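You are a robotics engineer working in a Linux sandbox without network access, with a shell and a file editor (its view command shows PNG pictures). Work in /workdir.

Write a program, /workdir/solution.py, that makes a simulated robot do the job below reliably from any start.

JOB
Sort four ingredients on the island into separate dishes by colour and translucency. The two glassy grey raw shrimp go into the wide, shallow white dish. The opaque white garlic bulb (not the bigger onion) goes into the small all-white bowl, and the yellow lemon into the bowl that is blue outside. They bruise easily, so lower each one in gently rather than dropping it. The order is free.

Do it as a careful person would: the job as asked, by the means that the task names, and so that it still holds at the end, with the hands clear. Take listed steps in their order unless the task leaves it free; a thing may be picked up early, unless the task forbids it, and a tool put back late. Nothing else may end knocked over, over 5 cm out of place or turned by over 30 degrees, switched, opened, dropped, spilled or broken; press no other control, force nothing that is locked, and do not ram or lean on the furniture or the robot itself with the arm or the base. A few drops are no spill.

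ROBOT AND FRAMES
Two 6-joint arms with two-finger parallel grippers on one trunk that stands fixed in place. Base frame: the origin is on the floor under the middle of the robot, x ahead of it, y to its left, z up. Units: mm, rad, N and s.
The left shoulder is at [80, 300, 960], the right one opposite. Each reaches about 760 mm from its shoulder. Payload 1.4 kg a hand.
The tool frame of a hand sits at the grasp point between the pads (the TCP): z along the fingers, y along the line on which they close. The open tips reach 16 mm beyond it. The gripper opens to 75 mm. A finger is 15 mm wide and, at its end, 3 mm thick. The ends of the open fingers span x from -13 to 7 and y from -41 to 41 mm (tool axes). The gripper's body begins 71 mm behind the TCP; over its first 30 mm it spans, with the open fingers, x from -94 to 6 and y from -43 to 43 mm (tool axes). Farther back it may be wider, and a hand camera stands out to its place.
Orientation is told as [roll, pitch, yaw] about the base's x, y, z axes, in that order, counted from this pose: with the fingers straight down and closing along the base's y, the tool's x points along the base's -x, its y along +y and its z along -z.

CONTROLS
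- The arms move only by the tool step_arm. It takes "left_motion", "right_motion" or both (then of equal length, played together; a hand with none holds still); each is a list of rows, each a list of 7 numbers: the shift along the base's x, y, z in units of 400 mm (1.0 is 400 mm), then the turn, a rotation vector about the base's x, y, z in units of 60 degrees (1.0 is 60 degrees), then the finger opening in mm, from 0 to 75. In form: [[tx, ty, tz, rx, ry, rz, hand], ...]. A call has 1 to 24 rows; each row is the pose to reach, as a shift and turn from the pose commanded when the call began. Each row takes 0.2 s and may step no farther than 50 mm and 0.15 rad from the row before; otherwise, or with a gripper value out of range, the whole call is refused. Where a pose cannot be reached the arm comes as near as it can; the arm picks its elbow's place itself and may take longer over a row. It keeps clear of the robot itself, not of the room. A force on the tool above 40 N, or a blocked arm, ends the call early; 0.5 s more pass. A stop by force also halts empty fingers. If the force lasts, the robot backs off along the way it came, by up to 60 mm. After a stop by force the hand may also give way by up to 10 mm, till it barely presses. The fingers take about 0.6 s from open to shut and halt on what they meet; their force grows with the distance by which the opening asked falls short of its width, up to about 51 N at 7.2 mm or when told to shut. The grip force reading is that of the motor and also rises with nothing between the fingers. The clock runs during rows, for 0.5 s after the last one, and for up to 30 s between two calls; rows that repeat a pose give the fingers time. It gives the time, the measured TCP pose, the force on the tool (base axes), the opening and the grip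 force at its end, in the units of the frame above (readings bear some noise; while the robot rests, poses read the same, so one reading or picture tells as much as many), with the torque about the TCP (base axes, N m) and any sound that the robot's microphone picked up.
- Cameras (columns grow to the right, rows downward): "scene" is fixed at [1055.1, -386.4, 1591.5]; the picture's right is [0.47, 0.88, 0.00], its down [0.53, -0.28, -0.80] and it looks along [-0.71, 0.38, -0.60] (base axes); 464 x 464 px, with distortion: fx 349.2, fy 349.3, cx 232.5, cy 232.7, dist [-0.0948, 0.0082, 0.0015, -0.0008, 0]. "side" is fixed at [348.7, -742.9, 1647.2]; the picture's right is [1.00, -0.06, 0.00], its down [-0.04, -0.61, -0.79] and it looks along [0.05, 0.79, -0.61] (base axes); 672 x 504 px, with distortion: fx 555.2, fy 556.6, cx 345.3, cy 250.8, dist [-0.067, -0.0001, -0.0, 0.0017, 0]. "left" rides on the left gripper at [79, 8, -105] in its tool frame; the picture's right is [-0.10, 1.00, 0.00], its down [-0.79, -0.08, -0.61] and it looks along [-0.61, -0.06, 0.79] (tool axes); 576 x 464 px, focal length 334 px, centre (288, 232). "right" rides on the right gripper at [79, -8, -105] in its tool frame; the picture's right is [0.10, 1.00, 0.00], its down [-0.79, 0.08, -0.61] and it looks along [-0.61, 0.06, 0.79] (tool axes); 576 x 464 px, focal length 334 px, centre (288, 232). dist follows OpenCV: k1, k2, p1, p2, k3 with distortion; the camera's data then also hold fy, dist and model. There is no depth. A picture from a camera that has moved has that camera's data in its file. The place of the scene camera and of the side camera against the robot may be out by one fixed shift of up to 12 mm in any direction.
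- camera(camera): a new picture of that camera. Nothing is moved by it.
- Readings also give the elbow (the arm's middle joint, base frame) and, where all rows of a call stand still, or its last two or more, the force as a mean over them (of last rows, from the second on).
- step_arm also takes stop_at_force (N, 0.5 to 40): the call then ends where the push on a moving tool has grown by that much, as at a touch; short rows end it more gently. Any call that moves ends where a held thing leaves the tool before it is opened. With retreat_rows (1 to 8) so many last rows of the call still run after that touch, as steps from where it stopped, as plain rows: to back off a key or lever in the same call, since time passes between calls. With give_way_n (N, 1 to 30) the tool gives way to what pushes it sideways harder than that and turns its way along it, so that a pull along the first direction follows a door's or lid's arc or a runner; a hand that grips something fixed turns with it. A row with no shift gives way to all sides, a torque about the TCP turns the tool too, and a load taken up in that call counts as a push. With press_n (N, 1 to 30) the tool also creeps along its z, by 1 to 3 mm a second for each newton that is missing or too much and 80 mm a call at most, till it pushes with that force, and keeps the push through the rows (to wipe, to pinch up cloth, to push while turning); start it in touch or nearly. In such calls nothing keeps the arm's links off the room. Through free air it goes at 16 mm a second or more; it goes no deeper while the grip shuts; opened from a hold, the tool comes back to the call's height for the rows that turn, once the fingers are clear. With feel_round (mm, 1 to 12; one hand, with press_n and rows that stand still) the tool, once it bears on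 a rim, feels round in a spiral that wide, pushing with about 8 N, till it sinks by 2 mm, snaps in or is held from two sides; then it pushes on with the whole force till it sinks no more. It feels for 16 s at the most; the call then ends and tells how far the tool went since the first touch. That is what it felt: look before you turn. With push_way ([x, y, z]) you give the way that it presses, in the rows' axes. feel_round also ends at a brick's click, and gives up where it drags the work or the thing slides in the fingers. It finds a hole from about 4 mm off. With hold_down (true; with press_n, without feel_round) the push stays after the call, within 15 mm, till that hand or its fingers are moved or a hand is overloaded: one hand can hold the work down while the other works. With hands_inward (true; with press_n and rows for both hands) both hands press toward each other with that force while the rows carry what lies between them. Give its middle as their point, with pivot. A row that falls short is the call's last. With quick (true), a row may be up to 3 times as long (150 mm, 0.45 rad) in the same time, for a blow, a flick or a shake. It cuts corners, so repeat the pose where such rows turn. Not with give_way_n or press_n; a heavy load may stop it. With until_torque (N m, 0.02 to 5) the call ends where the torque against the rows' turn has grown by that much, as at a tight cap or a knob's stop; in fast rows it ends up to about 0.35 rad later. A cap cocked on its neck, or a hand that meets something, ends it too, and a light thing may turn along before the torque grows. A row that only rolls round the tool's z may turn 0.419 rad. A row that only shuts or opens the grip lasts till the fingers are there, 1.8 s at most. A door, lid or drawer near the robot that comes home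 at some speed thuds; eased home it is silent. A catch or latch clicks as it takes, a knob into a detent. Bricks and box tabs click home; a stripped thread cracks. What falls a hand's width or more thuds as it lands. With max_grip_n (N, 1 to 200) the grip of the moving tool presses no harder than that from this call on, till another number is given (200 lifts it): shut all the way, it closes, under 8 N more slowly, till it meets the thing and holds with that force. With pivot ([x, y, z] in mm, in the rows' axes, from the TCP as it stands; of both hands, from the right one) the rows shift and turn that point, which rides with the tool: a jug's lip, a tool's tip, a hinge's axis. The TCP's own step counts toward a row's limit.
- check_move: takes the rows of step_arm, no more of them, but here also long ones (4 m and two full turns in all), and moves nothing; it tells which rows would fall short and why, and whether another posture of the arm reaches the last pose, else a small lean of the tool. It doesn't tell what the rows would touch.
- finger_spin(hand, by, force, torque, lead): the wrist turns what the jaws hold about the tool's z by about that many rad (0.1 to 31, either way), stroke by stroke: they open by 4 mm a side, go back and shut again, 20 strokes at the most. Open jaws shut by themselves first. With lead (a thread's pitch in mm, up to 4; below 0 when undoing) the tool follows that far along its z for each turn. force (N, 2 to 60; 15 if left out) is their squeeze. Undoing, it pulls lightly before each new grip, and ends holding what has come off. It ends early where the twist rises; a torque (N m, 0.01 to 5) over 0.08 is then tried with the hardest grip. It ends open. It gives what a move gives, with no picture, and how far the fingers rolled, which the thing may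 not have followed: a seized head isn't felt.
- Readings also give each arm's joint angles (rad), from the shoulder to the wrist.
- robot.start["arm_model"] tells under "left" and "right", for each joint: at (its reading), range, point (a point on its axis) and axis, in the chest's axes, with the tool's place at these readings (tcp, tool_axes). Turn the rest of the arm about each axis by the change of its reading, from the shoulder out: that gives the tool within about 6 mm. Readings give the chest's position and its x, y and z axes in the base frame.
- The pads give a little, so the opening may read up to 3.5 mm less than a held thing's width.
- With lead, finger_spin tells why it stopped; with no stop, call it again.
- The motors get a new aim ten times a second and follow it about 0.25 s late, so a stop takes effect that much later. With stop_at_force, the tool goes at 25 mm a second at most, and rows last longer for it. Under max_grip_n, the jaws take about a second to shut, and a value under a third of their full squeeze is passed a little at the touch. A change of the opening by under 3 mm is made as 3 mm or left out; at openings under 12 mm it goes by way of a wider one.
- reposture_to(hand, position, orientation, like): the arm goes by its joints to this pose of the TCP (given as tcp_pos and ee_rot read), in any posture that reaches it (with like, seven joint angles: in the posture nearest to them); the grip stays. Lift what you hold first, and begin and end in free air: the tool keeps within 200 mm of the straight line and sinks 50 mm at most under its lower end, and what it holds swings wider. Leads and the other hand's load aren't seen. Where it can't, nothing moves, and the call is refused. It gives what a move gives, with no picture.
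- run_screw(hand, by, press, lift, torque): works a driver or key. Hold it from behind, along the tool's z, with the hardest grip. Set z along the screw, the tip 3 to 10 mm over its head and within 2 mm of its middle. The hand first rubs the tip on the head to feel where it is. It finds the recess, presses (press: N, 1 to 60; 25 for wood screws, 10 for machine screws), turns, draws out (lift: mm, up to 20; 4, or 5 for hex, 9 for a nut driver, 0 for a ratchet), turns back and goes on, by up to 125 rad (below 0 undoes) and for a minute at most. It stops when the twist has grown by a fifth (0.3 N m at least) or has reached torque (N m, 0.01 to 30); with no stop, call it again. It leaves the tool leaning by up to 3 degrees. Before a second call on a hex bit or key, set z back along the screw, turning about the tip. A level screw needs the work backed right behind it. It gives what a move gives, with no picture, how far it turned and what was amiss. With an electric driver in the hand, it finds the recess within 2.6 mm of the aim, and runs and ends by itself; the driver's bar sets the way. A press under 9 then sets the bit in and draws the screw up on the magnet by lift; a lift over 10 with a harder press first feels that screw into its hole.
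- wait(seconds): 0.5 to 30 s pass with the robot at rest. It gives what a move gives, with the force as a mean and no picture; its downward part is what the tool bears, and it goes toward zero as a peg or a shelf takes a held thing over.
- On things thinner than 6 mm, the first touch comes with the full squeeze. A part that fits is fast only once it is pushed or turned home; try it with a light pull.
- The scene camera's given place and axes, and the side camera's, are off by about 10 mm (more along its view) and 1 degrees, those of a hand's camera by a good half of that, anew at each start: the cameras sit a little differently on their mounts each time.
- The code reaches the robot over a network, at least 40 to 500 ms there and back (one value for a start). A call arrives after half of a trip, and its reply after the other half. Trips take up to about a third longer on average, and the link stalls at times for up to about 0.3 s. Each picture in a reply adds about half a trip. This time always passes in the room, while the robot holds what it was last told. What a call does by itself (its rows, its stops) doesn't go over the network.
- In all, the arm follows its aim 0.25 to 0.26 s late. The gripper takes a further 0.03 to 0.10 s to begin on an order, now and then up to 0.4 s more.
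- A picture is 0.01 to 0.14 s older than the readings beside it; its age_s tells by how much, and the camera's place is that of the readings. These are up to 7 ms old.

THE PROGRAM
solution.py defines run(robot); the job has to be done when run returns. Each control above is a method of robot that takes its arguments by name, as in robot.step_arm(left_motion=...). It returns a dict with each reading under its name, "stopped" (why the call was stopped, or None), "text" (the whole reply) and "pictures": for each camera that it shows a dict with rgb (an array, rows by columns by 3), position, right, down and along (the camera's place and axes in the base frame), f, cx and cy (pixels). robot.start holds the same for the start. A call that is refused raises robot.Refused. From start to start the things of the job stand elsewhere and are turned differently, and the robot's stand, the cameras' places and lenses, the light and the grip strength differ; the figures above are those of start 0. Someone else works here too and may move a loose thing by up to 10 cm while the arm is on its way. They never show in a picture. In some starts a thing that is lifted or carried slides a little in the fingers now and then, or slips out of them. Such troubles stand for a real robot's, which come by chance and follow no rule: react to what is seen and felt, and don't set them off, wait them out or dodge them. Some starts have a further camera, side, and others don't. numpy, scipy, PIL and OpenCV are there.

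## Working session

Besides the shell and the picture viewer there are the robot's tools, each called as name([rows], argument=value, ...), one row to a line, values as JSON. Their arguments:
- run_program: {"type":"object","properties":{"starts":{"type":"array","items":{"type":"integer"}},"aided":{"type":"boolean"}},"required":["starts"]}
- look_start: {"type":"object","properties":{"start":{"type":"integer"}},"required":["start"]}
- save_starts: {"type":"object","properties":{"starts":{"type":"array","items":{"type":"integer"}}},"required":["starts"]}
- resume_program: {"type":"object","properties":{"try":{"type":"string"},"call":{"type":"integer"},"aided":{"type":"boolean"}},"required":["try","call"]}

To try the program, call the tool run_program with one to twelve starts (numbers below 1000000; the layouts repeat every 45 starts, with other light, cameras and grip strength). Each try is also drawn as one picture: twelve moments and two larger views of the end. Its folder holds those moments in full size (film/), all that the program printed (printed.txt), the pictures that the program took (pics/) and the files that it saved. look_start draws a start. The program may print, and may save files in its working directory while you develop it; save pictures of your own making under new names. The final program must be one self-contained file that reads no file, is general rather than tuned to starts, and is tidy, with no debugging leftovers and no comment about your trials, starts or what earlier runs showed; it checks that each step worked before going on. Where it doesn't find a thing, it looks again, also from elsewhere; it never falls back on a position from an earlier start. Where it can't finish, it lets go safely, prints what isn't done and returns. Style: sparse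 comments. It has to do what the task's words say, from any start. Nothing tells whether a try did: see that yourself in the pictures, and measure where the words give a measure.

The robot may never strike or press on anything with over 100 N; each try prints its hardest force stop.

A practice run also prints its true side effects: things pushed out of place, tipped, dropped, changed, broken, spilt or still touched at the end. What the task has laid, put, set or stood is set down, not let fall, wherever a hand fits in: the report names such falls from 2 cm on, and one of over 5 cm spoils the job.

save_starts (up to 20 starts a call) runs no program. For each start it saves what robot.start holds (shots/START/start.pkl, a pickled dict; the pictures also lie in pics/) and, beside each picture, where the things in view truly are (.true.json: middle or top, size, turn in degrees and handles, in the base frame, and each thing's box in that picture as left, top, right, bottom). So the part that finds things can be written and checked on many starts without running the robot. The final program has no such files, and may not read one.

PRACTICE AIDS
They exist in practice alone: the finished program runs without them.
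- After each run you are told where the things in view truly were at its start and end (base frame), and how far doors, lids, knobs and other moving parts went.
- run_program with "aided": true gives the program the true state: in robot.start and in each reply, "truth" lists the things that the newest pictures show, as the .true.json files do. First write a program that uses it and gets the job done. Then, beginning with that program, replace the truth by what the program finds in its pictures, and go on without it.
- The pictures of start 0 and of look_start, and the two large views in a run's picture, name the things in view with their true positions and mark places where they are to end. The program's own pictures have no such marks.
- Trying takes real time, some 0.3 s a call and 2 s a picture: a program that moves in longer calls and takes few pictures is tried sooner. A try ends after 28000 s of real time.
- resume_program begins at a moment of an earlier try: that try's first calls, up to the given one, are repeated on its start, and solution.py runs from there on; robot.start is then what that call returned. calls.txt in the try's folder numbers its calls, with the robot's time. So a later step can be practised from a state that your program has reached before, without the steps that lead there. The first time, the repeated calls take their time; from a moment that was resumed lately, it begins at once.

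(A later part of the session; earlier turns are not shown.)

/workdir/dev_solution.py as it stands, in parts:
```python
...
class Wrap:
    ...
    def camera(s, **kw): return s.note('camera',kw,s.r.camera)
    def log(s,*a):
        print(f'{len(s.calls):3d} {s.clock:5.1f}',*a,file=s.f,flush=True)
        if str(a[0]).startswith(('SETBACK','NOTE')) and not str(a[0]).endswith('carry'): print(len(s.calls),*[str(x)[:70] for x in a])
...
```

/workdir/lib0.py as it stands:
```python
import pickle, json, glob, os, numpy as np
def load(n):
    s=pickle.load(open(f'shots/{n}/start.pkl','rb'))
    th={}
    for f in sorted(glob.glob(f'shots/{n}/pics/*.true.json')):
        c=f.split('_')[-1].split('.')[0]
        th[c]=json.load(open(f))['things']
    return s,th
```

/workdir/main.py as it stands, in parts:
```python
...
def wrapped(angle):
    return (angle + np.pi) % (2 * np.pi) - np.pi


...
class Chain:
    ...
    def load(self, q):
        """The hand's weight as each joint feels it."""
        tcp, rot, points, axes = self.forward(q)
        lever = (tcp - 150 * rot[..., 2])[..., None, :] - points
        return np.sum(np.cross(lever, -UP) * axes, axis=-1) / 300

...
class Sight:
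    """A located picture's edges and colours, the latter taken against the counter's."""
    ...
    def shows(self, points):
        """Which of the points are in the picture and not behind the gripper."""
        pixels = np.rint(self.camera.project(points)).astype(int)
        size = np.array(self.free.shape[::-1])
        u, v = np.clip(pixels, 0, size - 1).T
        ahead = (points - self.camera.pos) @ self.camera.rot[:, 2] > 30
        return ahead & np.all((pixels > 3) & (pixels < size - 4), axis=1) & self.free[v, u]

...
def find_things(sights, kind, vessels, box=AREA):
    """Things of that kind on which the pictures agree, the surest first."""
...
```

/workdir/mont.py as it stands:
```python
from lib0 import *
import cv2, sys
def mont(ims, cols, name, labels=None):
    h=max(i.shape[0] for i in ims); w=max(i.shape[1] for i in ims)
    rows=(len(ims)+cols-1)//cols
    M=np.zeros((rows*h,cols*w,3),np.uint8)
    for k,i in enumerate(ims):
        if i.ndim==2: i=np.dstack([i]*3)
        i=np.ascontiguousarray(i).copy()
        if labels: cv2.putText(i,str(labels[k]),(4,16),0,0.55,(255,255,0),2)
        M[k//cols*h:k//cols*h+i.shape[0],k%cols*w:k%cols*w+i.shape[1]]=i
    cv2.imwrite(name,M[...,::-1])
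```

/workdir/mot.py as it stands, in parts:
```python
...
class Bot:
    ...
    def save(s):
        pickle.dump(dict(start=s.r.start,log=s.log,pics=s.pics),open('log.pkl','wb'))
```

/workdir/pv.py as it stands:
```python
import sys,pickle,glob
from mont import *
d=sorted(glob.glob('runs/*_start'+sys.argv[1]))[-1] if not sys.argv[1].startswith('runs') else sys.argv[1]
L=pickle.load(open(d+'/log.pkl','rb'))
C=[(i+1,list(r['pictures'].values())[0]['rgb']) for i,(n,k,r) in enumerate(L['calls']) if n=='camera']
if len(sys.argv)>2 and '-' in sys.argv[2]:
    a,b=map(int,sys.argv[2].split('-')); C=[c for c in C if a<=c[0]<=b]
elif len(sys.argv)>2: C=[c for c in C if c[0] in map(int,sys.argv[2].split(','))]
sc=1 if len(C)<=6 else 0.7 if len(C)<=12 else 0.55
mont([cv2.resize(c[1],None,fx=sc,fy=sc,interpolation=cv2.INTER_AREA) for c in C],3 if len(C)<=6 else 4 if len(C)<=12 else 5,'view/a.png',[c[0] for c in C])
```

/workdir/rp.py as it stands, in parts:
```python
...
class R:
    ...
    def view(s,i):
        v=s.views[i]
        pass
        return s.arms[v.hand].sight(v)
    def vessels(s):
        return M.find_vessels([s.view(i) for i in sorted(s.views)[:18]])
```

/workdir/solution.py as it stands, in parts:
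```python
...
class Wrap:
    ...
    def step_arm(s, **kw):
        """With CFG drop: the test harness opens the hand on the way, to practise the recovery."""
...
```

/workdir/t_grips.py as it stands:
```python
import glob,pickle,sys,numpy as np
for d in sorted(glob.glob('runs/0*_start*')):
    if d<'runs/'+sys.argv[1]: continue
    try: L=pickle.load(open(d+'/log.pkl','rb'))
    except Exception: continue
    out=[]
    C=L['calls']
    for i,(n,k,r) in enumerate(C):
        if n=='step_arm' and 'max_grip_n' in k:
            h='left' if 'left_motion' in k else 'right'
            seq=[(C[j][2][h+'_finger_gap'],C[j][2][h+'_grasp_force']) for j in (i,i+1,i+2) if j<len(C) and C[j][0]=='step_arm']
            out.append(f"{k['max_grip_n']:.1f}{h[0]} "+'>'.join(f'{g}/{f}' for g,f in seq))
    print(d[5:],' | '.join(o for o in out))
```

```bash
cd /workdir && python3 t_grips.py 015; sed -n '/== shrimp/,$p' runs/015_start66/log.txt | cut -c1-170 | awk '$1>=91 && $1<=172'
```

```text
015_start66 14.0l 55.0/10.0>74.9/0.2>0.0/0.0 | 12.0r 54.7/13.0>74.6/0.1>0.0/0.1 | 4.5l 18.2/6.4>18.2/6.2>18.2/6.5 | 4.5r 17.5/2.9>17.5/2.8>74.9/0.0 | 14.0l 54.2/10.1>54.2/9.7>54.2/10.1 | 4.5r 14.9/5.3>14.9/5.7>0.0/16.3 | 5.9r 8.6/29.5>5.5/6.8>5.5/6.5 | 12.0r 55.0/12.9>55.0/13.5>53.3/14.1
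015_start67 14.0l 55.1/11.8>55.1/11.0>74.8/0.0 | 12.0r 56.8/12.0>56.8/11.5>74.8/0.0 | 4.5r 16.8/5.2>16.8/5.9>74.8/0.1 | 14.0l 52.2/10.1>52.2/10.2>52.2/10.2 | 5.9r 16.5/7.4>16.5/7.5>16.5/7.4 | 5.9l 17.1/7.3>17.1/6.9>17.1/7.4 | 12.0r 54.2/14.2>54.2/13.8>54.2/12.7
015_start68 14.0l 54.4/10.7>54.4/10.6>54.4/10.8 | 12.0r 55.8/9.3>55.8/9.3>55.8/8.6 | 4.5l 0.0/0.4>15.0/0.1>15.0/0.1 | 4.5r 17.7/5.4>17.7/5.5>17.7/4.8 | 4.5l 12.9/4.9>12.9/5.1>12.9/5.5
015_start69 14.0l 54.6/11.4>54.6/11.4>54.6/10.3 | 12.0r 53.8/13.3>74.9/0.0>0.4/0.0 | 4.5r 17.6/6.1>17.6/5.7>74.9/0.0 | 4.5l 14.4/6.6>14.4/6.9>14.4/6.2 | 12.0r 55.4/10.1>55.4/10.0>74.9/0.0 | 4.5r 14.8/2.5>14.8/3.0>14.8/2.6
 91 162.7   drive l 14 [ 262.6  340.4 1082.6] miss [2.6 0.4 2.6] F [-0.9, 1.4, -2.2] gap 74.9 0.1 
 92 165.8   drive r 12 [ 454.7 -211.8 1046.3] miss [-0.  -1.6  6.3] F [-4.2, -1.8, -4.4] gap 74.9 0.0 
 93 165.8   spot shrimp [([2.5, -0.5, 0.0], -1, 1, np.float64(0.89))]
 93 165.8   grip (array([ 486. , -209.9,  928. ]), array([ -0., -10., -14.]), np.float64(2.2))
 94 168.6   drive r 5 [ 482.4 -208.   968.1] miss [-0.9  1.2  8.3] F [6.1, 1.4, 2.7] gap 50.9 0.1 
 95 169.9   drive r 3 [ 482.1 -208.8  963.2] miss [-1.6  1.1  8.4] F [-2.3, -0.4, 1.2] gap 48.0 0.1 
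 95 169.9   crept [-1.2  0.4  3.4]
 96 169.9   spot shrimp [([-0.5, -0.2, 0.0], -2, 0, np.float64(0.89))]
 96 169.9   grip (array([ 485.8, -210.1,  928. ]), array([ -0., -10., -16.]), np.float64(2.4))
 97 172.7   drive r 7 [ 486.  -208.   940.9] miss [0.3 2.  9. ] F [-4.7, 0.7, 0.2] gap 48.0 0.1 
 98 173.9   drive r 3 [ 485.9 -209.   932.2] miss [0.5 2.3 8. ] F [0.4, -0.1, 1.3] gap 48.0 0.0 
 99 175.2   drive r 3 [ 484.6 -210.1  927.8] miss [-0.6  1.9  6.1] F [-5.4, -1.0, 0.3] gap 48.0 0.1 
 99 175.2   crept [-1.1  0.  -0.2]
100 178.4   drive r 3 [ 485.7 -210.   928. ] miss [0.5 2.  6.3] F [-0.4, 0.7, 0.0] gap 17.5 2.9 
101 180.4   drive r 7 [ 483.8 -209.2  959.8] miss [ 0.7  0.1 -0.1] F [-2.2, -0.9, -2.8] gap 17.5 2.8 
103 187.6   drive r 14 [ 508.3 -167.9 1004.4] miss [ -31.8 -117.7  -22.6] F [1.6, 0.6, 1.7] gap 0.0 0.1 HARNESS DROP
103 187.6 SETBACK carry HARNESS DROP
103 187.6 SETBACK HARNESS DROP
104 189.0   drive r 3 [ 508.2 -167.8 1004.2] miss [-0.1  0.1 -0.1] F [2.4, 0.6, 1.6] gap 14.9 0.1 
105 190.6   drive r 5 [ 504.3 -168.  1029.6] miss [  0.4   0.6 -10.4] F [-0.6, -1.2, -1.9] gap 14.9 0.0 
106 192.9   drive r 8 [ 364.6 -208.5 1105.8] miss [ 3.1  1.2 -4.2] F [3.9, 0.2, 2.2] gap 74.6 0.1 
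107 192.9   spot shrimp [([-39.6, -44.8, 0.0], -51, 1, np.float64(0.89))]
107 192.9 NOTE left outside shrimp [ 470. -222.  916.]
107 192.9   grip (array([454.1, 176.6, 939.7]), array([-10., -20.,  76.]), np.float64(9.0))
107 192.9 == lemon left [454. 176. 938.]
108 196.4   drive r 9 [ 262.3 -338.  1078. ] miss [ 2.3  2.  -2. ] F [4.6, 2.1, 4.6] gap 74.6 0.0 
109 199.8   drive l 14 [ 425.9  161.8 1041.7] miss [-3.   0.8  1.7] F [-4.5, 3.4, -2.9] gap 74.9 0.0 
110 199.8   spot lemon [([0.7, -3.1, 0.0], 13, 1, np.float64(0.93))]
110 199.8   grip (array([454.6, 173.7, 940. ]), array([ -9., -10.,  87.]), np.float64(13.8))
111 202.2   drive l 5 [444.9 169.3 998.9] miss [-0.6 -0.3  4.8] F [-2.9, 0.4, -0.2] gap 74.9 0.0 
112 203.5   drive l 3 [445.3 170.3 994.4] miss [-0.4  0.4  3.1] F [2.5, -1.1, 1.7] gap 74.9 0.0 
112 203.5   crept [-0.2  0.7  0.3]
113 203.5   spot lemon [([0.6, -0.2, 0.0], 1, 1, np.float64(0.93))]
113 203.5   grip (array([455.2, 173.5, 940. ]), array([ -9., -10.,  88.]), np.float64(11.9))
114 207.1   drive l 11 [455.5 173.4 950.7] miss [0.7 0.4 6.7] F [0.1, -0.6, 2.2] gap 74.9 0.2 
115 208.3   drive l 3 [456.6 173.8 944.7] miss [2.  0.7 7.1] F [-0.4, -0.8, 2.2] gap 74.9 0.0 
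116 209.6   drive l 3 [454.9 173.8 940.2] miss [1.2 0.9 5.4] F [0.6, -0.3, 2.1] gap 74.9 0.0 
116 209.6   crept [-0.3  0.4  0.2]
117 212.0   drive l 3 [454.4 174.1 939.2] miss [0.7 1.2 4.4] F [-0.8, 0.4, 0.1] gap 54.2 10.1 
118 214.6   drive l 10 [445.6 172.4 987.2] miss [-0.6  3.2 -7. ] F [-2.3, 1.1, -4.1] gap 54.2 9.7 
119 218.9   drive l 18 [ 638.   200.7 1047.1] miss [-4.3  1.8 -4.9] F [-6.3, 0.0, -3.9] gap 54.2 10.1 
120 218.9   slide 2.0
120 218.9   rim [3.6 2.6] 0.8
120 218.9   release [724.5 196.8 957.3] [ 4.  -0.6 45.7] [  0. -57.  -9.] 15.5
121 222.0   drive l 7 [ 717.4  196.8 1033.1] miss [-1.2 -0.9  0.8] F [8.5, -1.9, 1.5] gap 54.2 9.5 
121 222.0   crept [-1.2 -0.9  0.8]
122 222.0   slide 3.0
123 226.1   drive l 15 [721.9 196.7 958.9] miss [-2.5 -0.  -2.4] F [6.2, -1.6, 1.4] gap 54.2 10.3 
124 227.4   drive l 3 [725.9 196.9 960.1] miss [-0.   0.1 -0.2] F [-3.8, 0.1, -1.3] gap 54.2 9.1 
125 228.6   drive l 3 [724.2 196.7 955.9] miss [-0.9 -0.  -2.7] F [8.7, -1.3, 2.3] gap 54.2 9.8 
125 228.6   crept [-0.4 -0.1 -1.4]
126 230.1   drive l 3 [725.2 196.5 956.3] miss [ 0.1 -0.3 -2.4] F [8.2, -0.7, 2.5] gap 63.1 0.2 
127 232.8   drive l 10 [ 718.2  198.6 1023.9] miss [-0.4  1.  -8.3] F [4.1, -0.8, -0.4] gap 63.1 0.1 
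128 234.2   drive l 4 [ 706.3  200.5 1033.1] miss [ 1.   0.1 -6.9] F [-4.9, 1.2, -2.9] gap 63.1 0.1 
129 236.9   drive l 10 [ 522.4  221.1 1107.4] miss [ 5.1  0.1 -2.6] F [-0.9, 1.4, -0.7] gap 74.9 0.0 
130 236.9   spot lemon [([23.8, -2.5, 0.0], 2, 1, np.float64(0.9))]
130 236.9   left lemon [748. 194. 946.]
130 236.9   grip (array([ 470.8, -212. ,  928. ]), array([  0., -10., -26.]), np.float64(4.8))
130 236.9 == shrimp right [ 470. -222.  916.]
131 240.9   drive l 13 [ 264.4  340.7 1082.1] miss [4.4 0.7 2.1] F [2.0, -1.2, 1.3] gap 74.9 0.1 
132 243.9   drive r 12 [ 445.5 -208.7 1038.6] miss [-1.   2.1 -1.4] F [-5.8, -2.1, -3.8] gap 74.6 0.1 
133 243.9   spot shrimp [([1.4, 0.4, 0.0], -2, 1, np.float64(0.9))]
133 243.9   grip (array([ 472.5, -211.6,  928. ]), array([  0., -10., -27.]), np.float64(5.2))
134 246.5   drive r 5 [ 469.3 -206.1  962.4] miss [-0.7  4.2  2.6] F [-0.4, 0.8, 1.5] gap 53.5 0.0 
135 247.7   drive r 3 [ 469.3 -207.4  960.2] miss [-1.1  5.5  1.9] F [-3.8, -0.3, 0.7] gap 47.5 0.0 
135 247.7   crept [-0.7  2.9  0.4]
136 247.7   spot shrimp [([-0.4, -0.2, 0.0], -4, 1, np.float64(0.89))]
136 247.7   grip (array([ 472.7, -211.9,  928. ]), array([  0., -10., -31.]), np.float64(5.7))
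137 250.6   drive r 7 [ 471.8 -207.3  933.3] miss [-0.8  4.3  1.4] F [-0.1, 1.1, 1.5] gap 47.5 0.0 
138 251.9   drive r 3 [ 472.3 -209.7  931.8] miss [-0.9  4.7  3.1] F [-0.8, 0.0, 1.1] gap 47.5 0.0 
139 253.1   drive r 3 [ 472.5 -211.5  929.1] miss [-1.   4.2  2.7] F [-1.7, -0.3, 0.6] gap 47.5 0.0 
139 253.1   crept [-0.3  0.4  1.2]
140 256.5   drive r 3 [ 472.4 -212.8  929. ] miss [-1.   2.9  2.6] F [-2.5, 0.1, -0.1] gap 14.9 5.3 
141 258.6   drive r 7 [ 470.1 -209.9  955.5] miss [-0.2  0.6 -4.4] F [1.7, 0.5, -0.6] gap 14.9 5.7 
142 261.2    TEXT stopped in row 7 (right hand): the held thing left the tool; the commanded pose is now the measured one []
142 261.2   drive r 14 [ 504.4 -151.   995.3] miss [ -35.7 -100.8  -31.7] F [1.1, -0.3, -0.4] gap 0.0 16.3 stopped in row 7 (right hand): the held thing left the tool; th
142 261.2 SETBACK carry stopped in row 7 (right hand): the held thing left the tool; the commanded pose is now the measured one
142 261.2 SETBACK stopped in row 7 (right hand): the held thing left the tool; the commanded pose is now the measured one
143 262.6   drive r 3 [ 504.3 -150.7  995.3] miss [-0.1  0.3 -0. ] F [-0.3, 0.0, 0.1] gap 14.9 0.0 
144 264.5   drive r 6 [ 500.7 -152.  1038. ] miss [ 0.6 -0.2 -2. ] F [7.6, 2.2, 3.7] gap 14.9 0.0 
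145 266.8   drive r 8 [ 363.2 -199.4 1109.2] miss [ 1.8 -1.5 -0.8] F [3.8, 0.3, 4.8] gap 74.9 0.1 
146 266.8   spot shrimp [([-10.6, 7.9, 0.0], 18, 1, np.float64(0.87))]
146 266.8 NOTE left outside shrimp [ 497. -152.  916.]
146 266.8   grip (array([ 483. , -151.3,  927.8]), array([ -0., -40.,  48.]), np.float64(17.6))
146 266.8 == shrimp right [ 497. -152.  916.]
147 270.2   drive r 8 [ 417.8 -229.2 1039.3] miss [-0.5  0.8 -0.7] F [0.8, 0.7, 0.5] gap 74.9 0.2 
148 270.2   spot shrimp [([-0.5, -1.7, 0.0], 2, 1, np.float64(0.85))]
148 270.2   grip (array([ 482.5, -153.6,  927.8]), array([  0., -40.,  51.]), np.float64(14.5))
149 273.7   drive r 7 [ 475.9 -163.5  961.3] miss [ 0.4 -1.4  3.5] F [2.2, 1.3, 2.4] gap 48.0 0.1 
149 273.7   crept [ 0.4 -1.4  3.5]
150 273.7   spot shrimp [([-0.1, -0.6, 0.0], -1, 0, np.float64(0.82))]
150 273.7   grip (array([ 482.3, -153.9,  927.8]), array([  0., -40.,  49.]), np.float64(15.5))
151 276.9   drive r 8 [ 482.2 -155.   937.1] miss [ 0.6 -0.   5.6] F [0.5, -0.9, 2.1] gap 48.0 0.1 
152 278.1   drive r 3 [ 481.8 -154.9  931.9] miss [ 0.1 -0.5  6. ] F [-2.4, -1.5, 1.2] gap 48.0 0.1 
153 279.3   drive r 3 [ 482.4 -154.5  931.1] miss [ 0.4 -0.7  7.7] F [-1.9, -1.2, 1.2] gap 48.0 0.0 
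154 280.6   drive r 3 [ 484.  -154.1  930.6] miss [ 2.1 -0.6  9.1] F [-3.3, -1.7, 0.4] gap 48.0 0.0 
154 280.6   crept [ 1.6 -0.2  2.8]
155 284.7   drive r 3 [ 484.4 -153.6  927. ] miss [ 2.5 -0.2  5.6] F [-1.6, -0.6, 2.0] gap 8.6 29.5 
156 287.2   drive r 7 [ 474.3 -161.9  951.1] miss [-0.9  0.3 -6.7] F [0.4, 0.5, -1.7] gap 5.5 6.8 
157 290.7   drive r 13 [ 539.7  -50.5 1031. ] miss [-0.3 -0.3  4. ] F [-9.2, -6.5, -5.4] gap 5.5 6.5 
158 290.7   slide 14.0
158 290.7 NOTE slide shrimp 14.0
158 290.7   rim [3.  0.5] 0.64
158 290.7   release [553.1 -80.4 944.7] [  0.  -40.   13.6] [ -0. -48.  27.] 1.6
159 293.4   drive r 5 [547.3 -80.2 992.2] miss [-0.3  2.6 -6.4] F [8.1, 4.7, 2.6] gap 5.5 7.0 
159 293.4   crept [-0.3  2.6 -6.4]
160 293.4   slide 1.0
161 296.8   drive r 11 [551.7 -79.9 956. ] miss [-1.   0.6  7.8] F [-0.9, 0.2, 1.8] gap 5.5 6.7 
162 298.0   drive r 3 [552.8 -79.5 949.4] miss [-0.5  1.4  8.2] F [-0.6, 0.1, 1.9] gap 5.5 6.6 
163 299.2   drive r 3 [553.9 -78.9 947.8] miss [0.6 2.6 9.7] F [-0.1, 0.6, 3.2] gap 5.5 6.8 
163 299.2   crept [1.1 1.6 3.5]
164 300.7   drive r 3 [553.8 -79.3 946.7] miss [0.5 2.2 8.6] F [-0.9, 1.0, 1.9] gap 17.3 0.1 
165 303.1   drive r 9 [546.2 -81.2 988. ] miss [ -1.1   1.7 -10.2] F [-0.2, -0.6, -4.0] gap 17.3 0.1 
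166 304.8   drive r 5 [ 537.4  -85.6 1033.7] miss [ 0.1  0.1 -6.3] F [-5.0, -1.8, -5.4] gap 17.3 0.1 
167 307.0   drive r 8 [ 419.5 -138.  1105.5] miss [ 1.9  2.1 -4.5] F [0.5, -0.8, -1.3] gap 74.9 0.1 
168 307.0   spot shrimp [([-5.8, 5.5, 0.0], -15, 1, np.float64(0.85))]
168 307.0   left shrimp [564. -78. 922.]
169 311.6   drive r 13 [ 262.7 -340.4 1082. ] miss [ 2.7 -0.4  2. ] F [1.6, 0.0, 1.3] gap 74.9 0.1 
170 313.7   drive l 7 [ 283.2  320.9 1100.4] miss [3.2 0.9 0.4] F [-1.6, 0.1, -1.3] gap 74.9 0.1 
170 313.7   drive r 7 [ 278.  -318.7 1098.6] miss [-2.   1.3 -1.4] F [-0.8, -1.1, -2.8] gap 74.9 0.0 
```

```bash
cd /workdir && cat > tr.py <<'E'
import pickle,sys,glob
d=sorted(glob.glob('runs/*_start'+sys.argv[1]))[-1] if not sys.argv[1].startswith('runs') else sys.argv[1]
L=pickle.load(open(d+'/log.pkl','rb')); a,b=map(int,sys.argv[2].split('-')); last=None
for i,(n,k,r) in enumerate(L['calls']):
    if a<=i+1<=b and 'truth' in r:
        x=[(t['centre'],t['yaw'],t['tilt'],t['foot_top_z']) for t in r['truth'] if sys.argv[3] in t['name'] and ('dish' not in t['name'] or sys.argv[3]=='dish')]
        if x!=last: print(i+1,n[:4],str(x).replace('.0',''))
        last=x
E
python3 tr.py 66 140-168 shrimp; python3 pv.py 66 146,148,150,158,160,168
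```

```text
140 step [([466, -218, 916], -15, 4, [907, 924]), ([539, -8, 921], 5, 4, [912, 929])]
141 step [([464, -218, 942], -15, 4, [933, 950]), ([539, -8, 921], 5, 4, [912, 929])]
142 step [([490, -150, 916], 13, 4, [907, 924]), ([539, -8, 921], 5, 4, [912, 929])]
153 step [([490, -150, 916], 13, 3, [908, 925]), ([539, -8, 921], 5, 4, [912, 929])]
154 step [([491, -150, 917], 15, 6, [909, 926]), ([539, -8, 921], 5, 4, [912, 929])]
155 step [([495, -150, 916], 10, 6, [907, 926]), ([539, -8, 921], 5, 4, [912, 929])]
156 step [([482, -160, 930], -6, 28, [911, 950]), ([539, -8, 921], 5, 4, [912, 929])]
157 step [([546, -56, 1010], -30, 28, [991, 1029]), ([539, -8, 921], 5, 4, [912, 929])]
159 step [([555, -82, 972], -26, 28, [953, 991]), ([539, -8, 921], 5, 4, [912, 929])]
161 step [([560, -81, 938], -26, 29, [919, 957]), ([539, -8, 921], 5, 4, [912, 929])]
162 step [([561, -81, 931], -26, 29, [912, 950]), ([539, -8, 921], 5, 4, [912, 929])]
163 step [([562, -81, 930], -27, 28, [911, 949]), ([539, -8, 921], 5, 4, [912, 929])]
164 step [([559, -74, 922], -33, 7, [912, 932]), ([539, -8, 921], 5, 4, [912, 929])]
```

View /workdir/view/a.png

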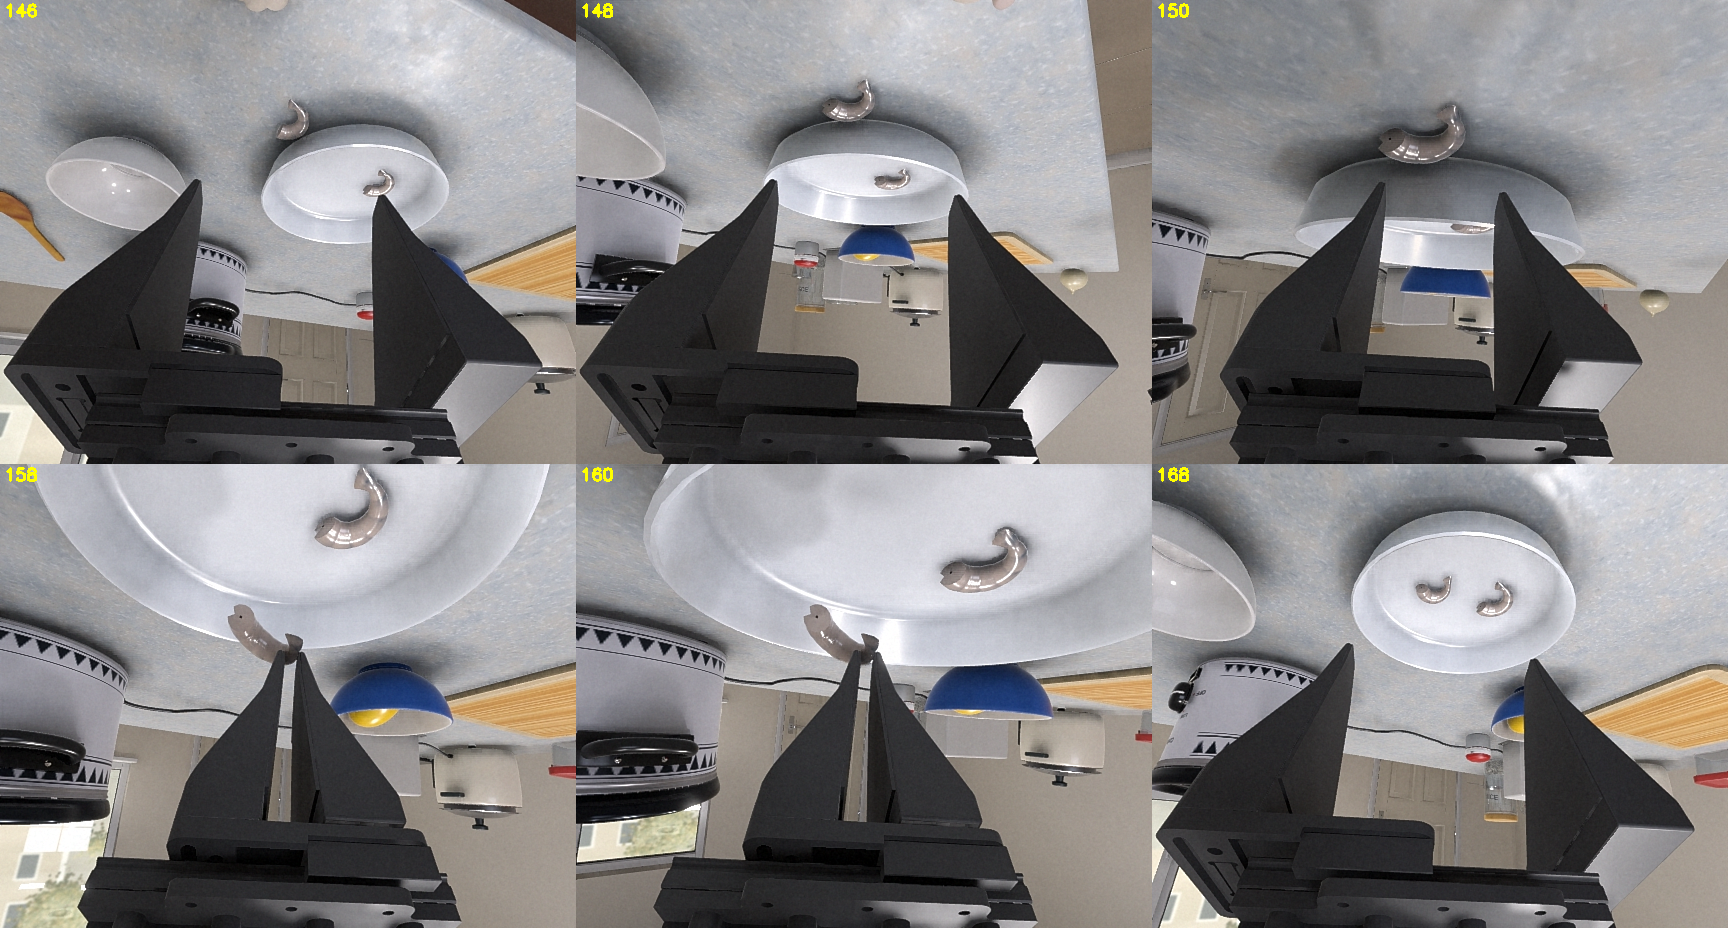

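```bash
cd /workdir && cat > mkshr.py <<'E'
"""Collects close views of shrimp with truth into cache/shrimp.pkl"""
import rp,glob,pickle,sys,numpy as np,main as M
out=[]
for d in sorted(glob.glob('runs/0*_start*')):
    if d<'runs/009' or d[5:8] in ('012','013','014'): continue
    try: r=rp.R(d)
    except Exception as e: continue
    if not r.truth: continue
    V=r.vessels(); vs=list(V.values())
    T0=r.L['start']['truth']
    tv=[np.array(t['centre'][:2]) for t in T0 if 'bowl' in t['name'] or 'dish' in t['name']]
    ids=sorted(r.views)
    for i in ids[18:]:
        v=r.views[i]
        if v.gap<40 or v.gap<74 and v.gap>50 or i not in r.truth: continue
        for t in r.truth[i]:
            if t['name']!='peeled shrimp': continue
            c=np.array(t['centre'])
            if c[2]>918 or np.linalg.norm(v.camera.pos-c)>300: continue
            near=min(vs,key=lambda x:np.linalg.norm(x.xy-c[:2])); off=min((near.xy-x for x in tv),key=np.linalg.norm)
            c=c+np.r_[off,0]
            s=r.view(i)
            if not s.shows(c[None])[0]: continue
            out.append(dict(run=d,i=i,rgb=v.rgb,camera=v.camera,free=s.free,truth=t,guess=c,vessels=vs))
    print(d,len(out),{tuple(t['size']) for t in T0 if t['name']=='peeled shrimp'},flush=True)
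pickle.dump(out,open('cache/shrimp.pkl','wb'))
E
python3 mkshr.py
```

```text
runs/009_start14 7 {(48.0, 31.0, 13.0), (46.0, 31.0, 13.0)}
runs/009_start22 12 {(48.0, 31.0, 13.0), (46.0, 31.0, 13.0)}
runs/009_start3 16 {(48.0, 31.0, 13.0), (46.0, 31.0, 13.0)}
runs/009_start37 21 {(48.0, 31.0, 13.0), (46.0, 31.0, 13.0)}
runs/009_start41 25 {(48.0, 31.0, 13.0), (46.0, 31.0, 13.0)}
runs/009_start5 29 {(48.0, 31.0, 13.0), (46.0, 31.0, 13.0)}
runs/010_start47 33 {(48.0, 31.0, 13.0), (46.0, 31.0, 13.0)}
runs/010_start49 41 {(48.0, 31.0, 13.0), (46.0, 31.0, 13.0)}
runs/010_start52 45 {(48.0, 31.0, 13.0), (46.0, 31.0, 13.0)}
runs/010_start53 49 {(48.0, 31.0, 13.0), (46.0, 31.0, 13.0)}
runs/010_start54 53 {(48.0, 31.0, 13.0), (46.0, 31.0, 13.0)}
runs/010_start55 57 {(48.0, 31.0, 13.0), (46.0, 31.0, 13.0)}
runs/010_start58 61 {(48.0, 31.0, 13.0), (46.0, 31.0, 13.0)}
runs/010_start60 66 {(48.0, 31.0, 13.0), (46.0, 31.0, 13.0)}
runs/011_start64 69 {(48.0, 31.0, 13.0), (46.0, 31.0, 13.0)}
runs/011_start65 75 {(48.0, 31.0, 13.0), (46.0, 31.0, 13.0)}
runs/015_start66 86 {(48.0, 31.0, 13.0), (46.0, 31.0, 13.0)}
runs/015_start67 93 {(48.0, 31.0, 13.0), (46.0, 31.0, 13.0)}
runs/015_start68 101 {(48.0, 31.0, 13.0), (46.0, 31.0, 13.0)}
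runs/015_start69 111 {(48.0, 31.0, 13.0), (46.0, 31.0, 13.0)}
```

```bash
cd /workdir && cat > t_shr.py <<'E'
import pickle,numpy as np,main as M,cv2,sys,time
from mont import mont
D=pickle.load(open('cache/shrimp.pkl','rb'))
class V: pass
res=[];ims=[];t0=time.time()
for k,d in enumerate(D):
    v=V(); v.rgb=d['rgb']; v.camera=d['camera']
    s=M.Sight(v,d['free']); t=d['truth']
    f=M.find_things([s],'shrimp',d['vessels'],d['guess'][:2]+np.array([[-35],[35]]))
    if not f: print(k,d['run'],d['i'],'none'); continue
    f=f[0]
    side=int(round(f.rot[2,2])); dy=np.degrees(M.wrapped(f.yaw-np.radians(t['yaw'])))
    res.append((k,t['size'][0],t['tilt'],side,dy,*(f.pos-d['guess'])[:2],f.score,np.linalg.norm(v.camera.pos-f.pos)))
res=np.array(res); np.set_printoptions(suppress=True,linewidth=200,precision=2)
np.save('cache/shr_res.npy',res)
for size in (46,48):
    for flip in (0,1):
        m=(res[:,1]==size)&((res[:,2]>90)==flip)
        if m.any(): print(size,flip,[(int(r[0]),int(r[3]),int(r[4]),round(float(r[7]),2)) for r in res[m]])
print(time.time()-t0)
E
python3 t_shr.py
```

```text
101 runs/015_start69 58 none
46 0 [(2, 1, 2, 0.92), (3, 1, 3, 0.88), (4, 1, 3, 0.89), (5, 1, 1, 0.88), (6, 1, 0, 0.88), (10, 1, 0, 0.91), (11, 1, 1, 0.88), (14, 1, -1, 0.93), (15, 1, -5, 0.89), (16, 1, 3, 0.93), (17, 1, 0, 0.9), (18, 1, 3, 0.88), (21, 1, -20, 0.91), (22, 1, -25, 0.86), (25, 1, -4, 0.8), (26, 1, -3, 0.87), (29, 1, -6, 0.89), (30, 1, -8, 0.87), (33, 1, 3, 0.94), (34, 1, 4, 0.91), (37, 1, 1, 0.91), (38, 1, 4, 0.92), (39, 1, 0, 0.92), (40, 1, 0, 0.91), (43, 1, 0, 0.91), (44, 1, 0, 0.88), (47, 1, 4, 0.93), (48, 1, 3, 0.87), (51, 1, -5, 0.9), (52, 1, -8, 0.84), (55, 1, 0, 0.9), (56, 1, 3, 0.88), (59, 1, 6, 0.88), (60, 1, 3, 0.87), (64, 1, -7, 0.89), (65, 1, -9, 0.86), (68,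 1, 1, 0.88), (69, 1, 0, 0.9), (70, 1, 7, 0.9), (71, 1, 1, 0.91), (72, 1, 0, 0.89), (75, 1, -16, 0.93), (76, 1, -23, 0.91), (78, 1, -3, 0.91), (79, 1, -6, 0.89), (86, 1, 1, 0.86), (88, 1, -2, 0.9), (89, 1, 0, 0.89), (92, 1, -4, 0.91), (94, 1, 3, 0.93), (95, 1, 3, 0.92), (99, 1, 1, 0.92), (100, 1, 2, 0.92), (106, 1, -3, 0.85), (107, -1, 114, 0.74)]
48 0 [(0, 1, -12, 0.89), (1, 1, -13, 0.85), (7, 1, -13, 0.91), (8, 1, -19, 0.9), (9, 1, -15, 0.79), (12, 1, -3, 0.93), (13, 1, -5, 0.89), (19, 1, -18, 0.9), (20, 1, -20, 0.86), (23, 1, -4, 0.94), (24, 1, -6, 0.93), (27, 1, -19, 0.89), (28, 1, -18, 0.86), (31, 1, -12, 0.88), (32, 1, -16, 0.83), (35, 1, -15, 0.91), (36, 1, -16, 0.87), (41, 1, -4, 0.92), (42, 1, -2, 0.93), (45, 1, -3, 0.95), (46, 1, -2, 0.93), (49, 1, -3, 0.91), (50, 1, -1, 0.87), (53, 1, -7, 0.9), (54, 1, -8, 0.89), (57, 1, -2, 0.91), (58, 1, -2, 0.87), (61, 1, -4, 0.92), (62, 1, -10, 0.86), (63, 1, -4, 0.87), (66, 1, -3, 0.91), (67, 1, -2, 0.88), (73, 1, -11, 0.9), (74, 1, -12, 0.87), (77, 1, -9, 0.79), (80, 1, -10, 0.89), (81, 1, -12, 0.89), (82, 1, -7, 0.9), (83, 1, -11, 0.89), (84, 1, -5, 0.85), (85, 1, -4, 0.83), (87, 1, -14, 0.89), (90, 1, -14, 0.9), (91, 1, -16, 0.88), (93, 1, 25, 0.61), (96, 1, -2, 0.93), (97, 1, -3, 0.93), (98, 1, -1, 0.86), (102, 1, -7, 0.9), (103, -1, 92, 0.89), (104, 1, -4, 0.94), (105, 1, -4, 0.93), (108, 1, -5, 0.94), (109, 1, -4, 0.93), (110, 1, -6, 0.93)]
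11.953189849853516
```

```bash
cd /workdir && grep -n -B3 -A1 "gap 14.4 6.7" runs/011_start65/log.txt | cut -c1-150; cat > exp1.py <<'E'
def run(robot):
    def go(ops,**kw):
        r=robot.step_arm(left_motion=[[0,0,0,0,0,0,o] for o in ops],**kw)
        print(ops,kw,'t',r['clock'],'gap',r['left_finger_gap'],'F',r['left_grasp_force'],r['stopped'])
    for k in range(2):
        go([11,11,11],max_grip_n=4.5); go([11]); go([30,30])
    for k in range(2):
        go([26,22,19,16,13,10,10,10],max_grip_n=4.5); go([10]); go([30,30])
    for k in range(2):
        go([0,0,0],max_grip_n=4.5); go([0]); go([30,30])
    go([8,8,8],max_grip_n=4.5); go([8]); go([48,48])
    go([11],max_grip_n=4.5); go([11]); go([48,48])
E
cp exp1.py solution.py
```

```text
111- 84 141.8   drive l 8 [480.7 190.1 937.3] miss [ 0.9 -0.5  5.3] F [0.7, -0.8, 2.5] gap 47.8 0.0 
112- 85 143.0   drive l 3 [479.1 190.5 928.8] miss [-0.2 -0.2  2.4] F [1.6, 0.4, 0.9] gap 47.8 0.0 
113- 85 143.0   crept [-0.8  0.1  0.8]
114: 86 146.9   drive l 3 [478.1 190.2 927.2] miss [-1.2 -0.6  0.8] F [-4.1, 2.0, -0.5] gap 14.4 6.7 
115- 87 148.9   drive l 7 [475.9 191.6 958.8] miss [-2.  -0.7 -1. ] F [-5.1, 1.0, -2.1] gap 14.4 6.3 
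```

resume_program(try="011_start65", call=85, aided=true)

```text
start 65: the program ran to its end; ended at 180 s after 24 calls; force stops 0; side effects: none; picture: runs/016_start65/film.png
truly, at the start (base frame, mm): garlic bulb middle [402.0, -485.0, 936.0], turned 51.0 degrees; cereal bowl middle [599.0, -350.0, 944.0], turned 52.0 degrees; lemon middle [406.0, 274.0, 938.0], turned 56.0 degrees; cereal bowl middle [679.0, 151.0, 944.0], turned -154.0 degrees; peeled shrimp middle [371.0, -313.0, 916.0], turned 42.0 degrees; shrimp dish middle [535.0, -93.0, 932.0], turned 1.0 degrees; peeled shrimp middle [478.0, 180.0, 916.0], turned -48.0 degrees; lid middle [490.0, -580.0, 1004.0], turned 90.0 degrees; oregano jar middle [490.0, -580.0, 960.0], turned 90.0 degrees; lid middle [460.0, -650.0, 1004.0], turned 90.0 degrees; paprika jar middle [460.0, -650.0, 960.0], turned 90.0 degrees; salt shaker middle [480.0, -720.0, 954.0], turned 90.0 degrees; bamboo chopping board middle [621.0, 472.0, 915.0], turned 93.0 degrees; pepper mill middle [430.0, -800.0, 1000.0], turned 90.0 degrees
truly, at the end (base frame, mm): garlic bulb middle [605.0, -350.0, 944.0], turned 77.0 degrees; cereal bowl middle [599.0, -350.0, 944.0], turned 52.0 degrees; lemon middle [698.0, 149.0, 949.0], turned -7.0 degrees; cereal bowl middle [679.0, 151.0, 944.0], turned -154.0 degrees; peeled shrimp middle [371.0, -313.0, 916.0], turned 42.0 degrees; shrimp dish middle [535.0, -93.0, 932.0], turned 1.0 degrees; peeled shrimp middle [480.0, 178.0, 916.0], turned -43.0 degrees; bamboo chopping board middle [621.0, 472.0, 915.0], turned 93.0 degrees; lid middle [490.0, -580.0, 1004.0], turned 90.0 degrees; oregano jar middle [490.0, -580.0, 960.0], turned 90.0 degrees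; lid middle [460.0, -650.0, 1004.0], turned 90.0 degrees; paprika jar middle [460.0, -650.0, 960.0], turned 90.0 degrees
truly, parts that move: kitchen timer's dial turns from 0 (shut) to 355 (open) degrees: 0 at the start, 0 to 0 on the way, 0 at the end; heat dial turns from 0 (shut) to 180 (open) degrees: 0 at the start, 0 to 0 on the way, 0 at the end
[11, 11, 11] {'max_grip_n': 4.5} t 146.9 gap 14.4 F 7.0 None
[11] {} t 147.7 gap 14.4 F 6.6 None
[30, 30] {} t 149.3 gap 30.4 F 0.1 None
[11, 11, 11] {'max_grip_n': 4.5} t 151.6 gap 14.2 F 8.7 None
[11] {} t 152.3 gap 14.2 F 9.0 None
[30, 30] {} t 153.5 gap 30.2 F 0.0 None
[26, 22, 19, 16, 13, 10, 10, 10] {'max_grip_n': 4.5} t 156.1 gap 14.8 F 3.9 None
[10] {} t 156.9 gap 14.8 F 3.8 None
[30, 30] {} t 158.2 gap 29.8 F 0.0 None
[26, 22, 19, 16, 13, 10, 10, 10] {'max_grip_n': 4.5} t 160.8 gap 14.4 F 6.4 None
[10] {} t 161.6 gap 14.4 F 6.5 None
[30, 30] {} t 162.8 gap 30.4 F 0.0 None
[0, 0, 0] {'max_grip_n': 4.5} t 165.0 gap 14.8 F 3.5 None
[0] {} t 165.8 gap 14.8 F 3.4 None
[30, 30] {} t 166.8 gap 29.8 F 0.1 None
[0, 0, 0] {'max_grip_n': 4.5} t 169.0 gap 14.4 F 6.3 None
[0] {} t 169.8 gap 14.4 F 6.4 None
[30, 30] {} t 171.1 gap 30.4 F 0.1 None
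[8, 8, 8] {'max_grip_n': 4.5} t 173.3 gap 14.8 F 3.6 None
[8] {} t 174.1 gap 14.8 F 3.8 None
[48, 48] {} t 175.3 gap 47.8 F 0.1 None
[11] {'max_grip_n': 4.5} t 178.3 gap 14.8 F 5.3 None
[11] {} t 179.1 gap 14.8 F 4.7 None
[48, 48] {} t 180.3 gap 47.8 F 0.1 None
```

```bash
cd /workdir && cat > solution.py <<'E'
def run(robot):
    def go(ops,**kw):
        r=robot.step_arm(left_motion=[[0,0,0,0,0,0,o] for o in ops],**kw)
        print(ops,kw,'gap',r['left_finger_gap'],'F',r['left_grasp_force'],r['stopped'])
    for f in (7,7,7,7,7.8,7.8,7.8,12,12,12):
        go([10,10,10],max_grip_n=f); go([44,44])
E
```

```text
(no output)
```

resume_program(try="011_start65", call=85, aided=true)

```text
start 65: the program ran to its end; ended at 187 s after 20 calls; force stops 0; side effects: none; picture: runs/017_start65/film.png
truly, at the start (base frame, mm): garlic bulb middle [402.0, -485.0, 936.0], turned 51.0 degrees; cereal bowl middle [599.0, -350.0, 944.0], turned 52.0 degrees; lemon middle [406.0, 274.0, 938.0], turned 56.0 degrees; cereal bowl middle [679.0, 151.0, 944.0], turned -154.0 degrees; peeled shrimp middle [371.0, -313.0, 916.0], turned 42.0 degrees; shrimp dish middle [535.0, -93.0, 932.0], turned 1.0 degrees; peeled shrimp middle [478.0, 180.0, 916.0], turned -48.0 degrees; lid middle [490.0, -580.0, 1004.0], turned 90.0 degrees; oregano jar middle [490.0, -580.0, 960.0], turned 90.0 degrees; lid middle [460.0, -650.0, 1004.0], turned 90.0 degrees; paprika jar middle [460.0, -650.0, 960.0], turned 90.0 degrees; salt shaker middle [480.0, -720.0, 954.0], turned 90.0 degrees; bamboo chopping board middle [621.0, 472.0, 915.0], turned 93.0 degrees; pepper mill middle [430.0, -800.0, 1000.0], turned 90.0 degrees
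truly, at the end (base frame, mm): garlic bulb middle [605.0, -350.0, 944.0], turned 77.0 degrees; cereal bowl middle [599.0, -350.0, 944.0], turned 52.0 degrees; lemon middle [698.0, 149.0, 949.0], turned -7.0 degrees; cereal bowl middle [679.0, 151.0, 944.0], turned -154.0 degrees; peeled shrimp middle [371.0, -313.0, 916.0], turned 42.0 degrees; shrimp dish middle [535.0, -93.0, 932.0], turned 1.0 degrees; peeled shrimp middle [481.0, 179.0, 916.0], turned -41.0 degrees; bamboo chopping board middle [621.0, 472.0, 915.0], turned 93.0 degrees; lid middle [490.0, -580.0, 1004.0], turned 90.0 degrees; oregano jar middle [490.0, -580.0, 960.0], turned 90.0 degrees; lid middle [460.0, -650.0, 1004.0], turned 90.0 degrees; paprika jar middle [460.0, -650.0, 960.0], turned 90.0 degrees
[10, 10, 10] {'max_grip_n': 7} gap 14.6 F 10.4 None
[44, 44] {} gap 43.6 F 0.0 None
[10, 10, 10] {'max_grip_n': 7} gap 14.6 F 9.4 None
[44, 44] {} gap 43.6 F 0.1 None
[10, 10, 10] {'max_grip_n': 7} gap 14.4 F 9.5 None
[44, 44] {} gap 43.6 F 0.0 None
[10, 10, 10] {'max_grip_n': 7} gap 14.8 F 9.9 None
[44, 44] {} gap 43.8 F 0.1 None
[10, 10, 10] {'max_grip_n': 7.8} gap 14.8 F 9.3 None
[44, 44] {} gap 43.8 F 0.0 None
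[10, 10, 10] {'max_grip_n': 7.8} gap 14.6 F 9.4 None
[44, 44] {} gap 43.6 F 0.1 None
[10, 10, 10] {'max_grip_n': 7.8} gap 14.6 F 9.3 None
[44, 44] {} gap 43.6 F 0.0 None
[10, 10, 10] {'max_grip_n': 12} gap 14.4 F 11.1 None
[44, 44] {} gap 44.4 F 0.0 None
[10, 10, 10] {'max_grip_n': 12} gap 14.4 F 10.5 None
[44, 44] {} gap 43.6 F 0.1 None
[10, 10, 10] {'max_grip_n': 12} gap 14.8 F 6.8 None
[44, 44] {} gap 43.8 F 0.0 None
```

```bash
cd /workdir && sed -i 's/for f in (.*):/for f in (16,16,16):/' solution.py
```

```text
(no output)
```

resume_program(try="011_start65", call=85, aided=true)

```text
start 65: the program ran to its end; ended at 157 s after 6 calls; force stops 0; side effects: none; picture: runs/018_start65/film.png
truly, at the start (base frame, mm): garlic bulb middle [402.0, -485.0, 936.0], turned 51.0 degrees; cereal bowl middle [599.0, -350.0, 944.0], turned 52.0 degrees; lemon middle [406.0, 274.0, 938.0], turned 56.0 degrees; cereal bowl middle [679.0, 151.0, 944.0], turned -154.0 degrees; peeled shrimp middle [371.0, -313.0, 916.0], turned 42.0 degrees; shrimp dish middle [535.0, -93.0, 932.0], turned 1.0 degrees; peeled shrimp middle [478.0, 180.0, 916.0], turned -48.0 degrees; lid middle [490.0, -580.0, 1004.0], turned 90.0 degrees; oregano jar middle [490.0, -580.0, 960.0], turned 90.0 degrees; lid middle [460.0, -650.0, 1004.0], turned 90.0 degrees; paprika jar middle [460.0, -650.0, 960.0], turned 90.0 degrees; salt shaker middle [480.0, -720.0, 954.0], turned 90.0 degrees; bamboo chopping board middle [621.0, 472.0, 915.0], turned 93.0 degrees; pepper mill middle [430.0, -800.0, 1000.0], turned 90.0 degrees
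truly, at the end (base frame, mm): garlic bulb middle [605.0, -350.0, 944.0], turned 77.0 degrees; cereal bowl middle [599.0, -350.0, 944.0], turned 52.0 degrees; lemon middle [698.0, 149.0, 949.0], turned -7.0 degrees; cereal bowl middle [679.0, 151.0, 944.0], turned -154.0 degrees; peeled shrimp middle [371.0, -313.0, 916.0], turned 42.0 degrees; shrimp dish middle [535.0, -93.0, 932.0], turned 1.0 degrees; peeled shrimp middle [480.0, 179.0, 916.0], turned -41.0 degrees; bamboo chopping board middle [621.0, 472.0, 915.0], turned 93.0 degrees; lid middle [490.0, -580.0, 1004.0], turned 90.0 degrees; oregano jar middle [490.0, -580.0, 960.0], turned 90.0 degrees; lid middle [460.0, -650.0, 1004.0], turned 90.0 degrees; paprika jar middle [460.0, -650.0, 960.0], turned 90.0 degrees
[10, 10, 10] {'max_grip_n': 16} gap 14.6 F 10.4 None
[44, 44] {} gap 43.6 F 0.0 None
[10, 10, 10] {'max_grip_n': 16} gap 14.4 F 12.2 None
[44, 44] {} gap 44.4 F 0.1 None
[10, 10, 10] {'max_grip_n': 16} gap 14.4 F 11.4 None
[44, 44] {} gap 44.4 F 0.0 None
```

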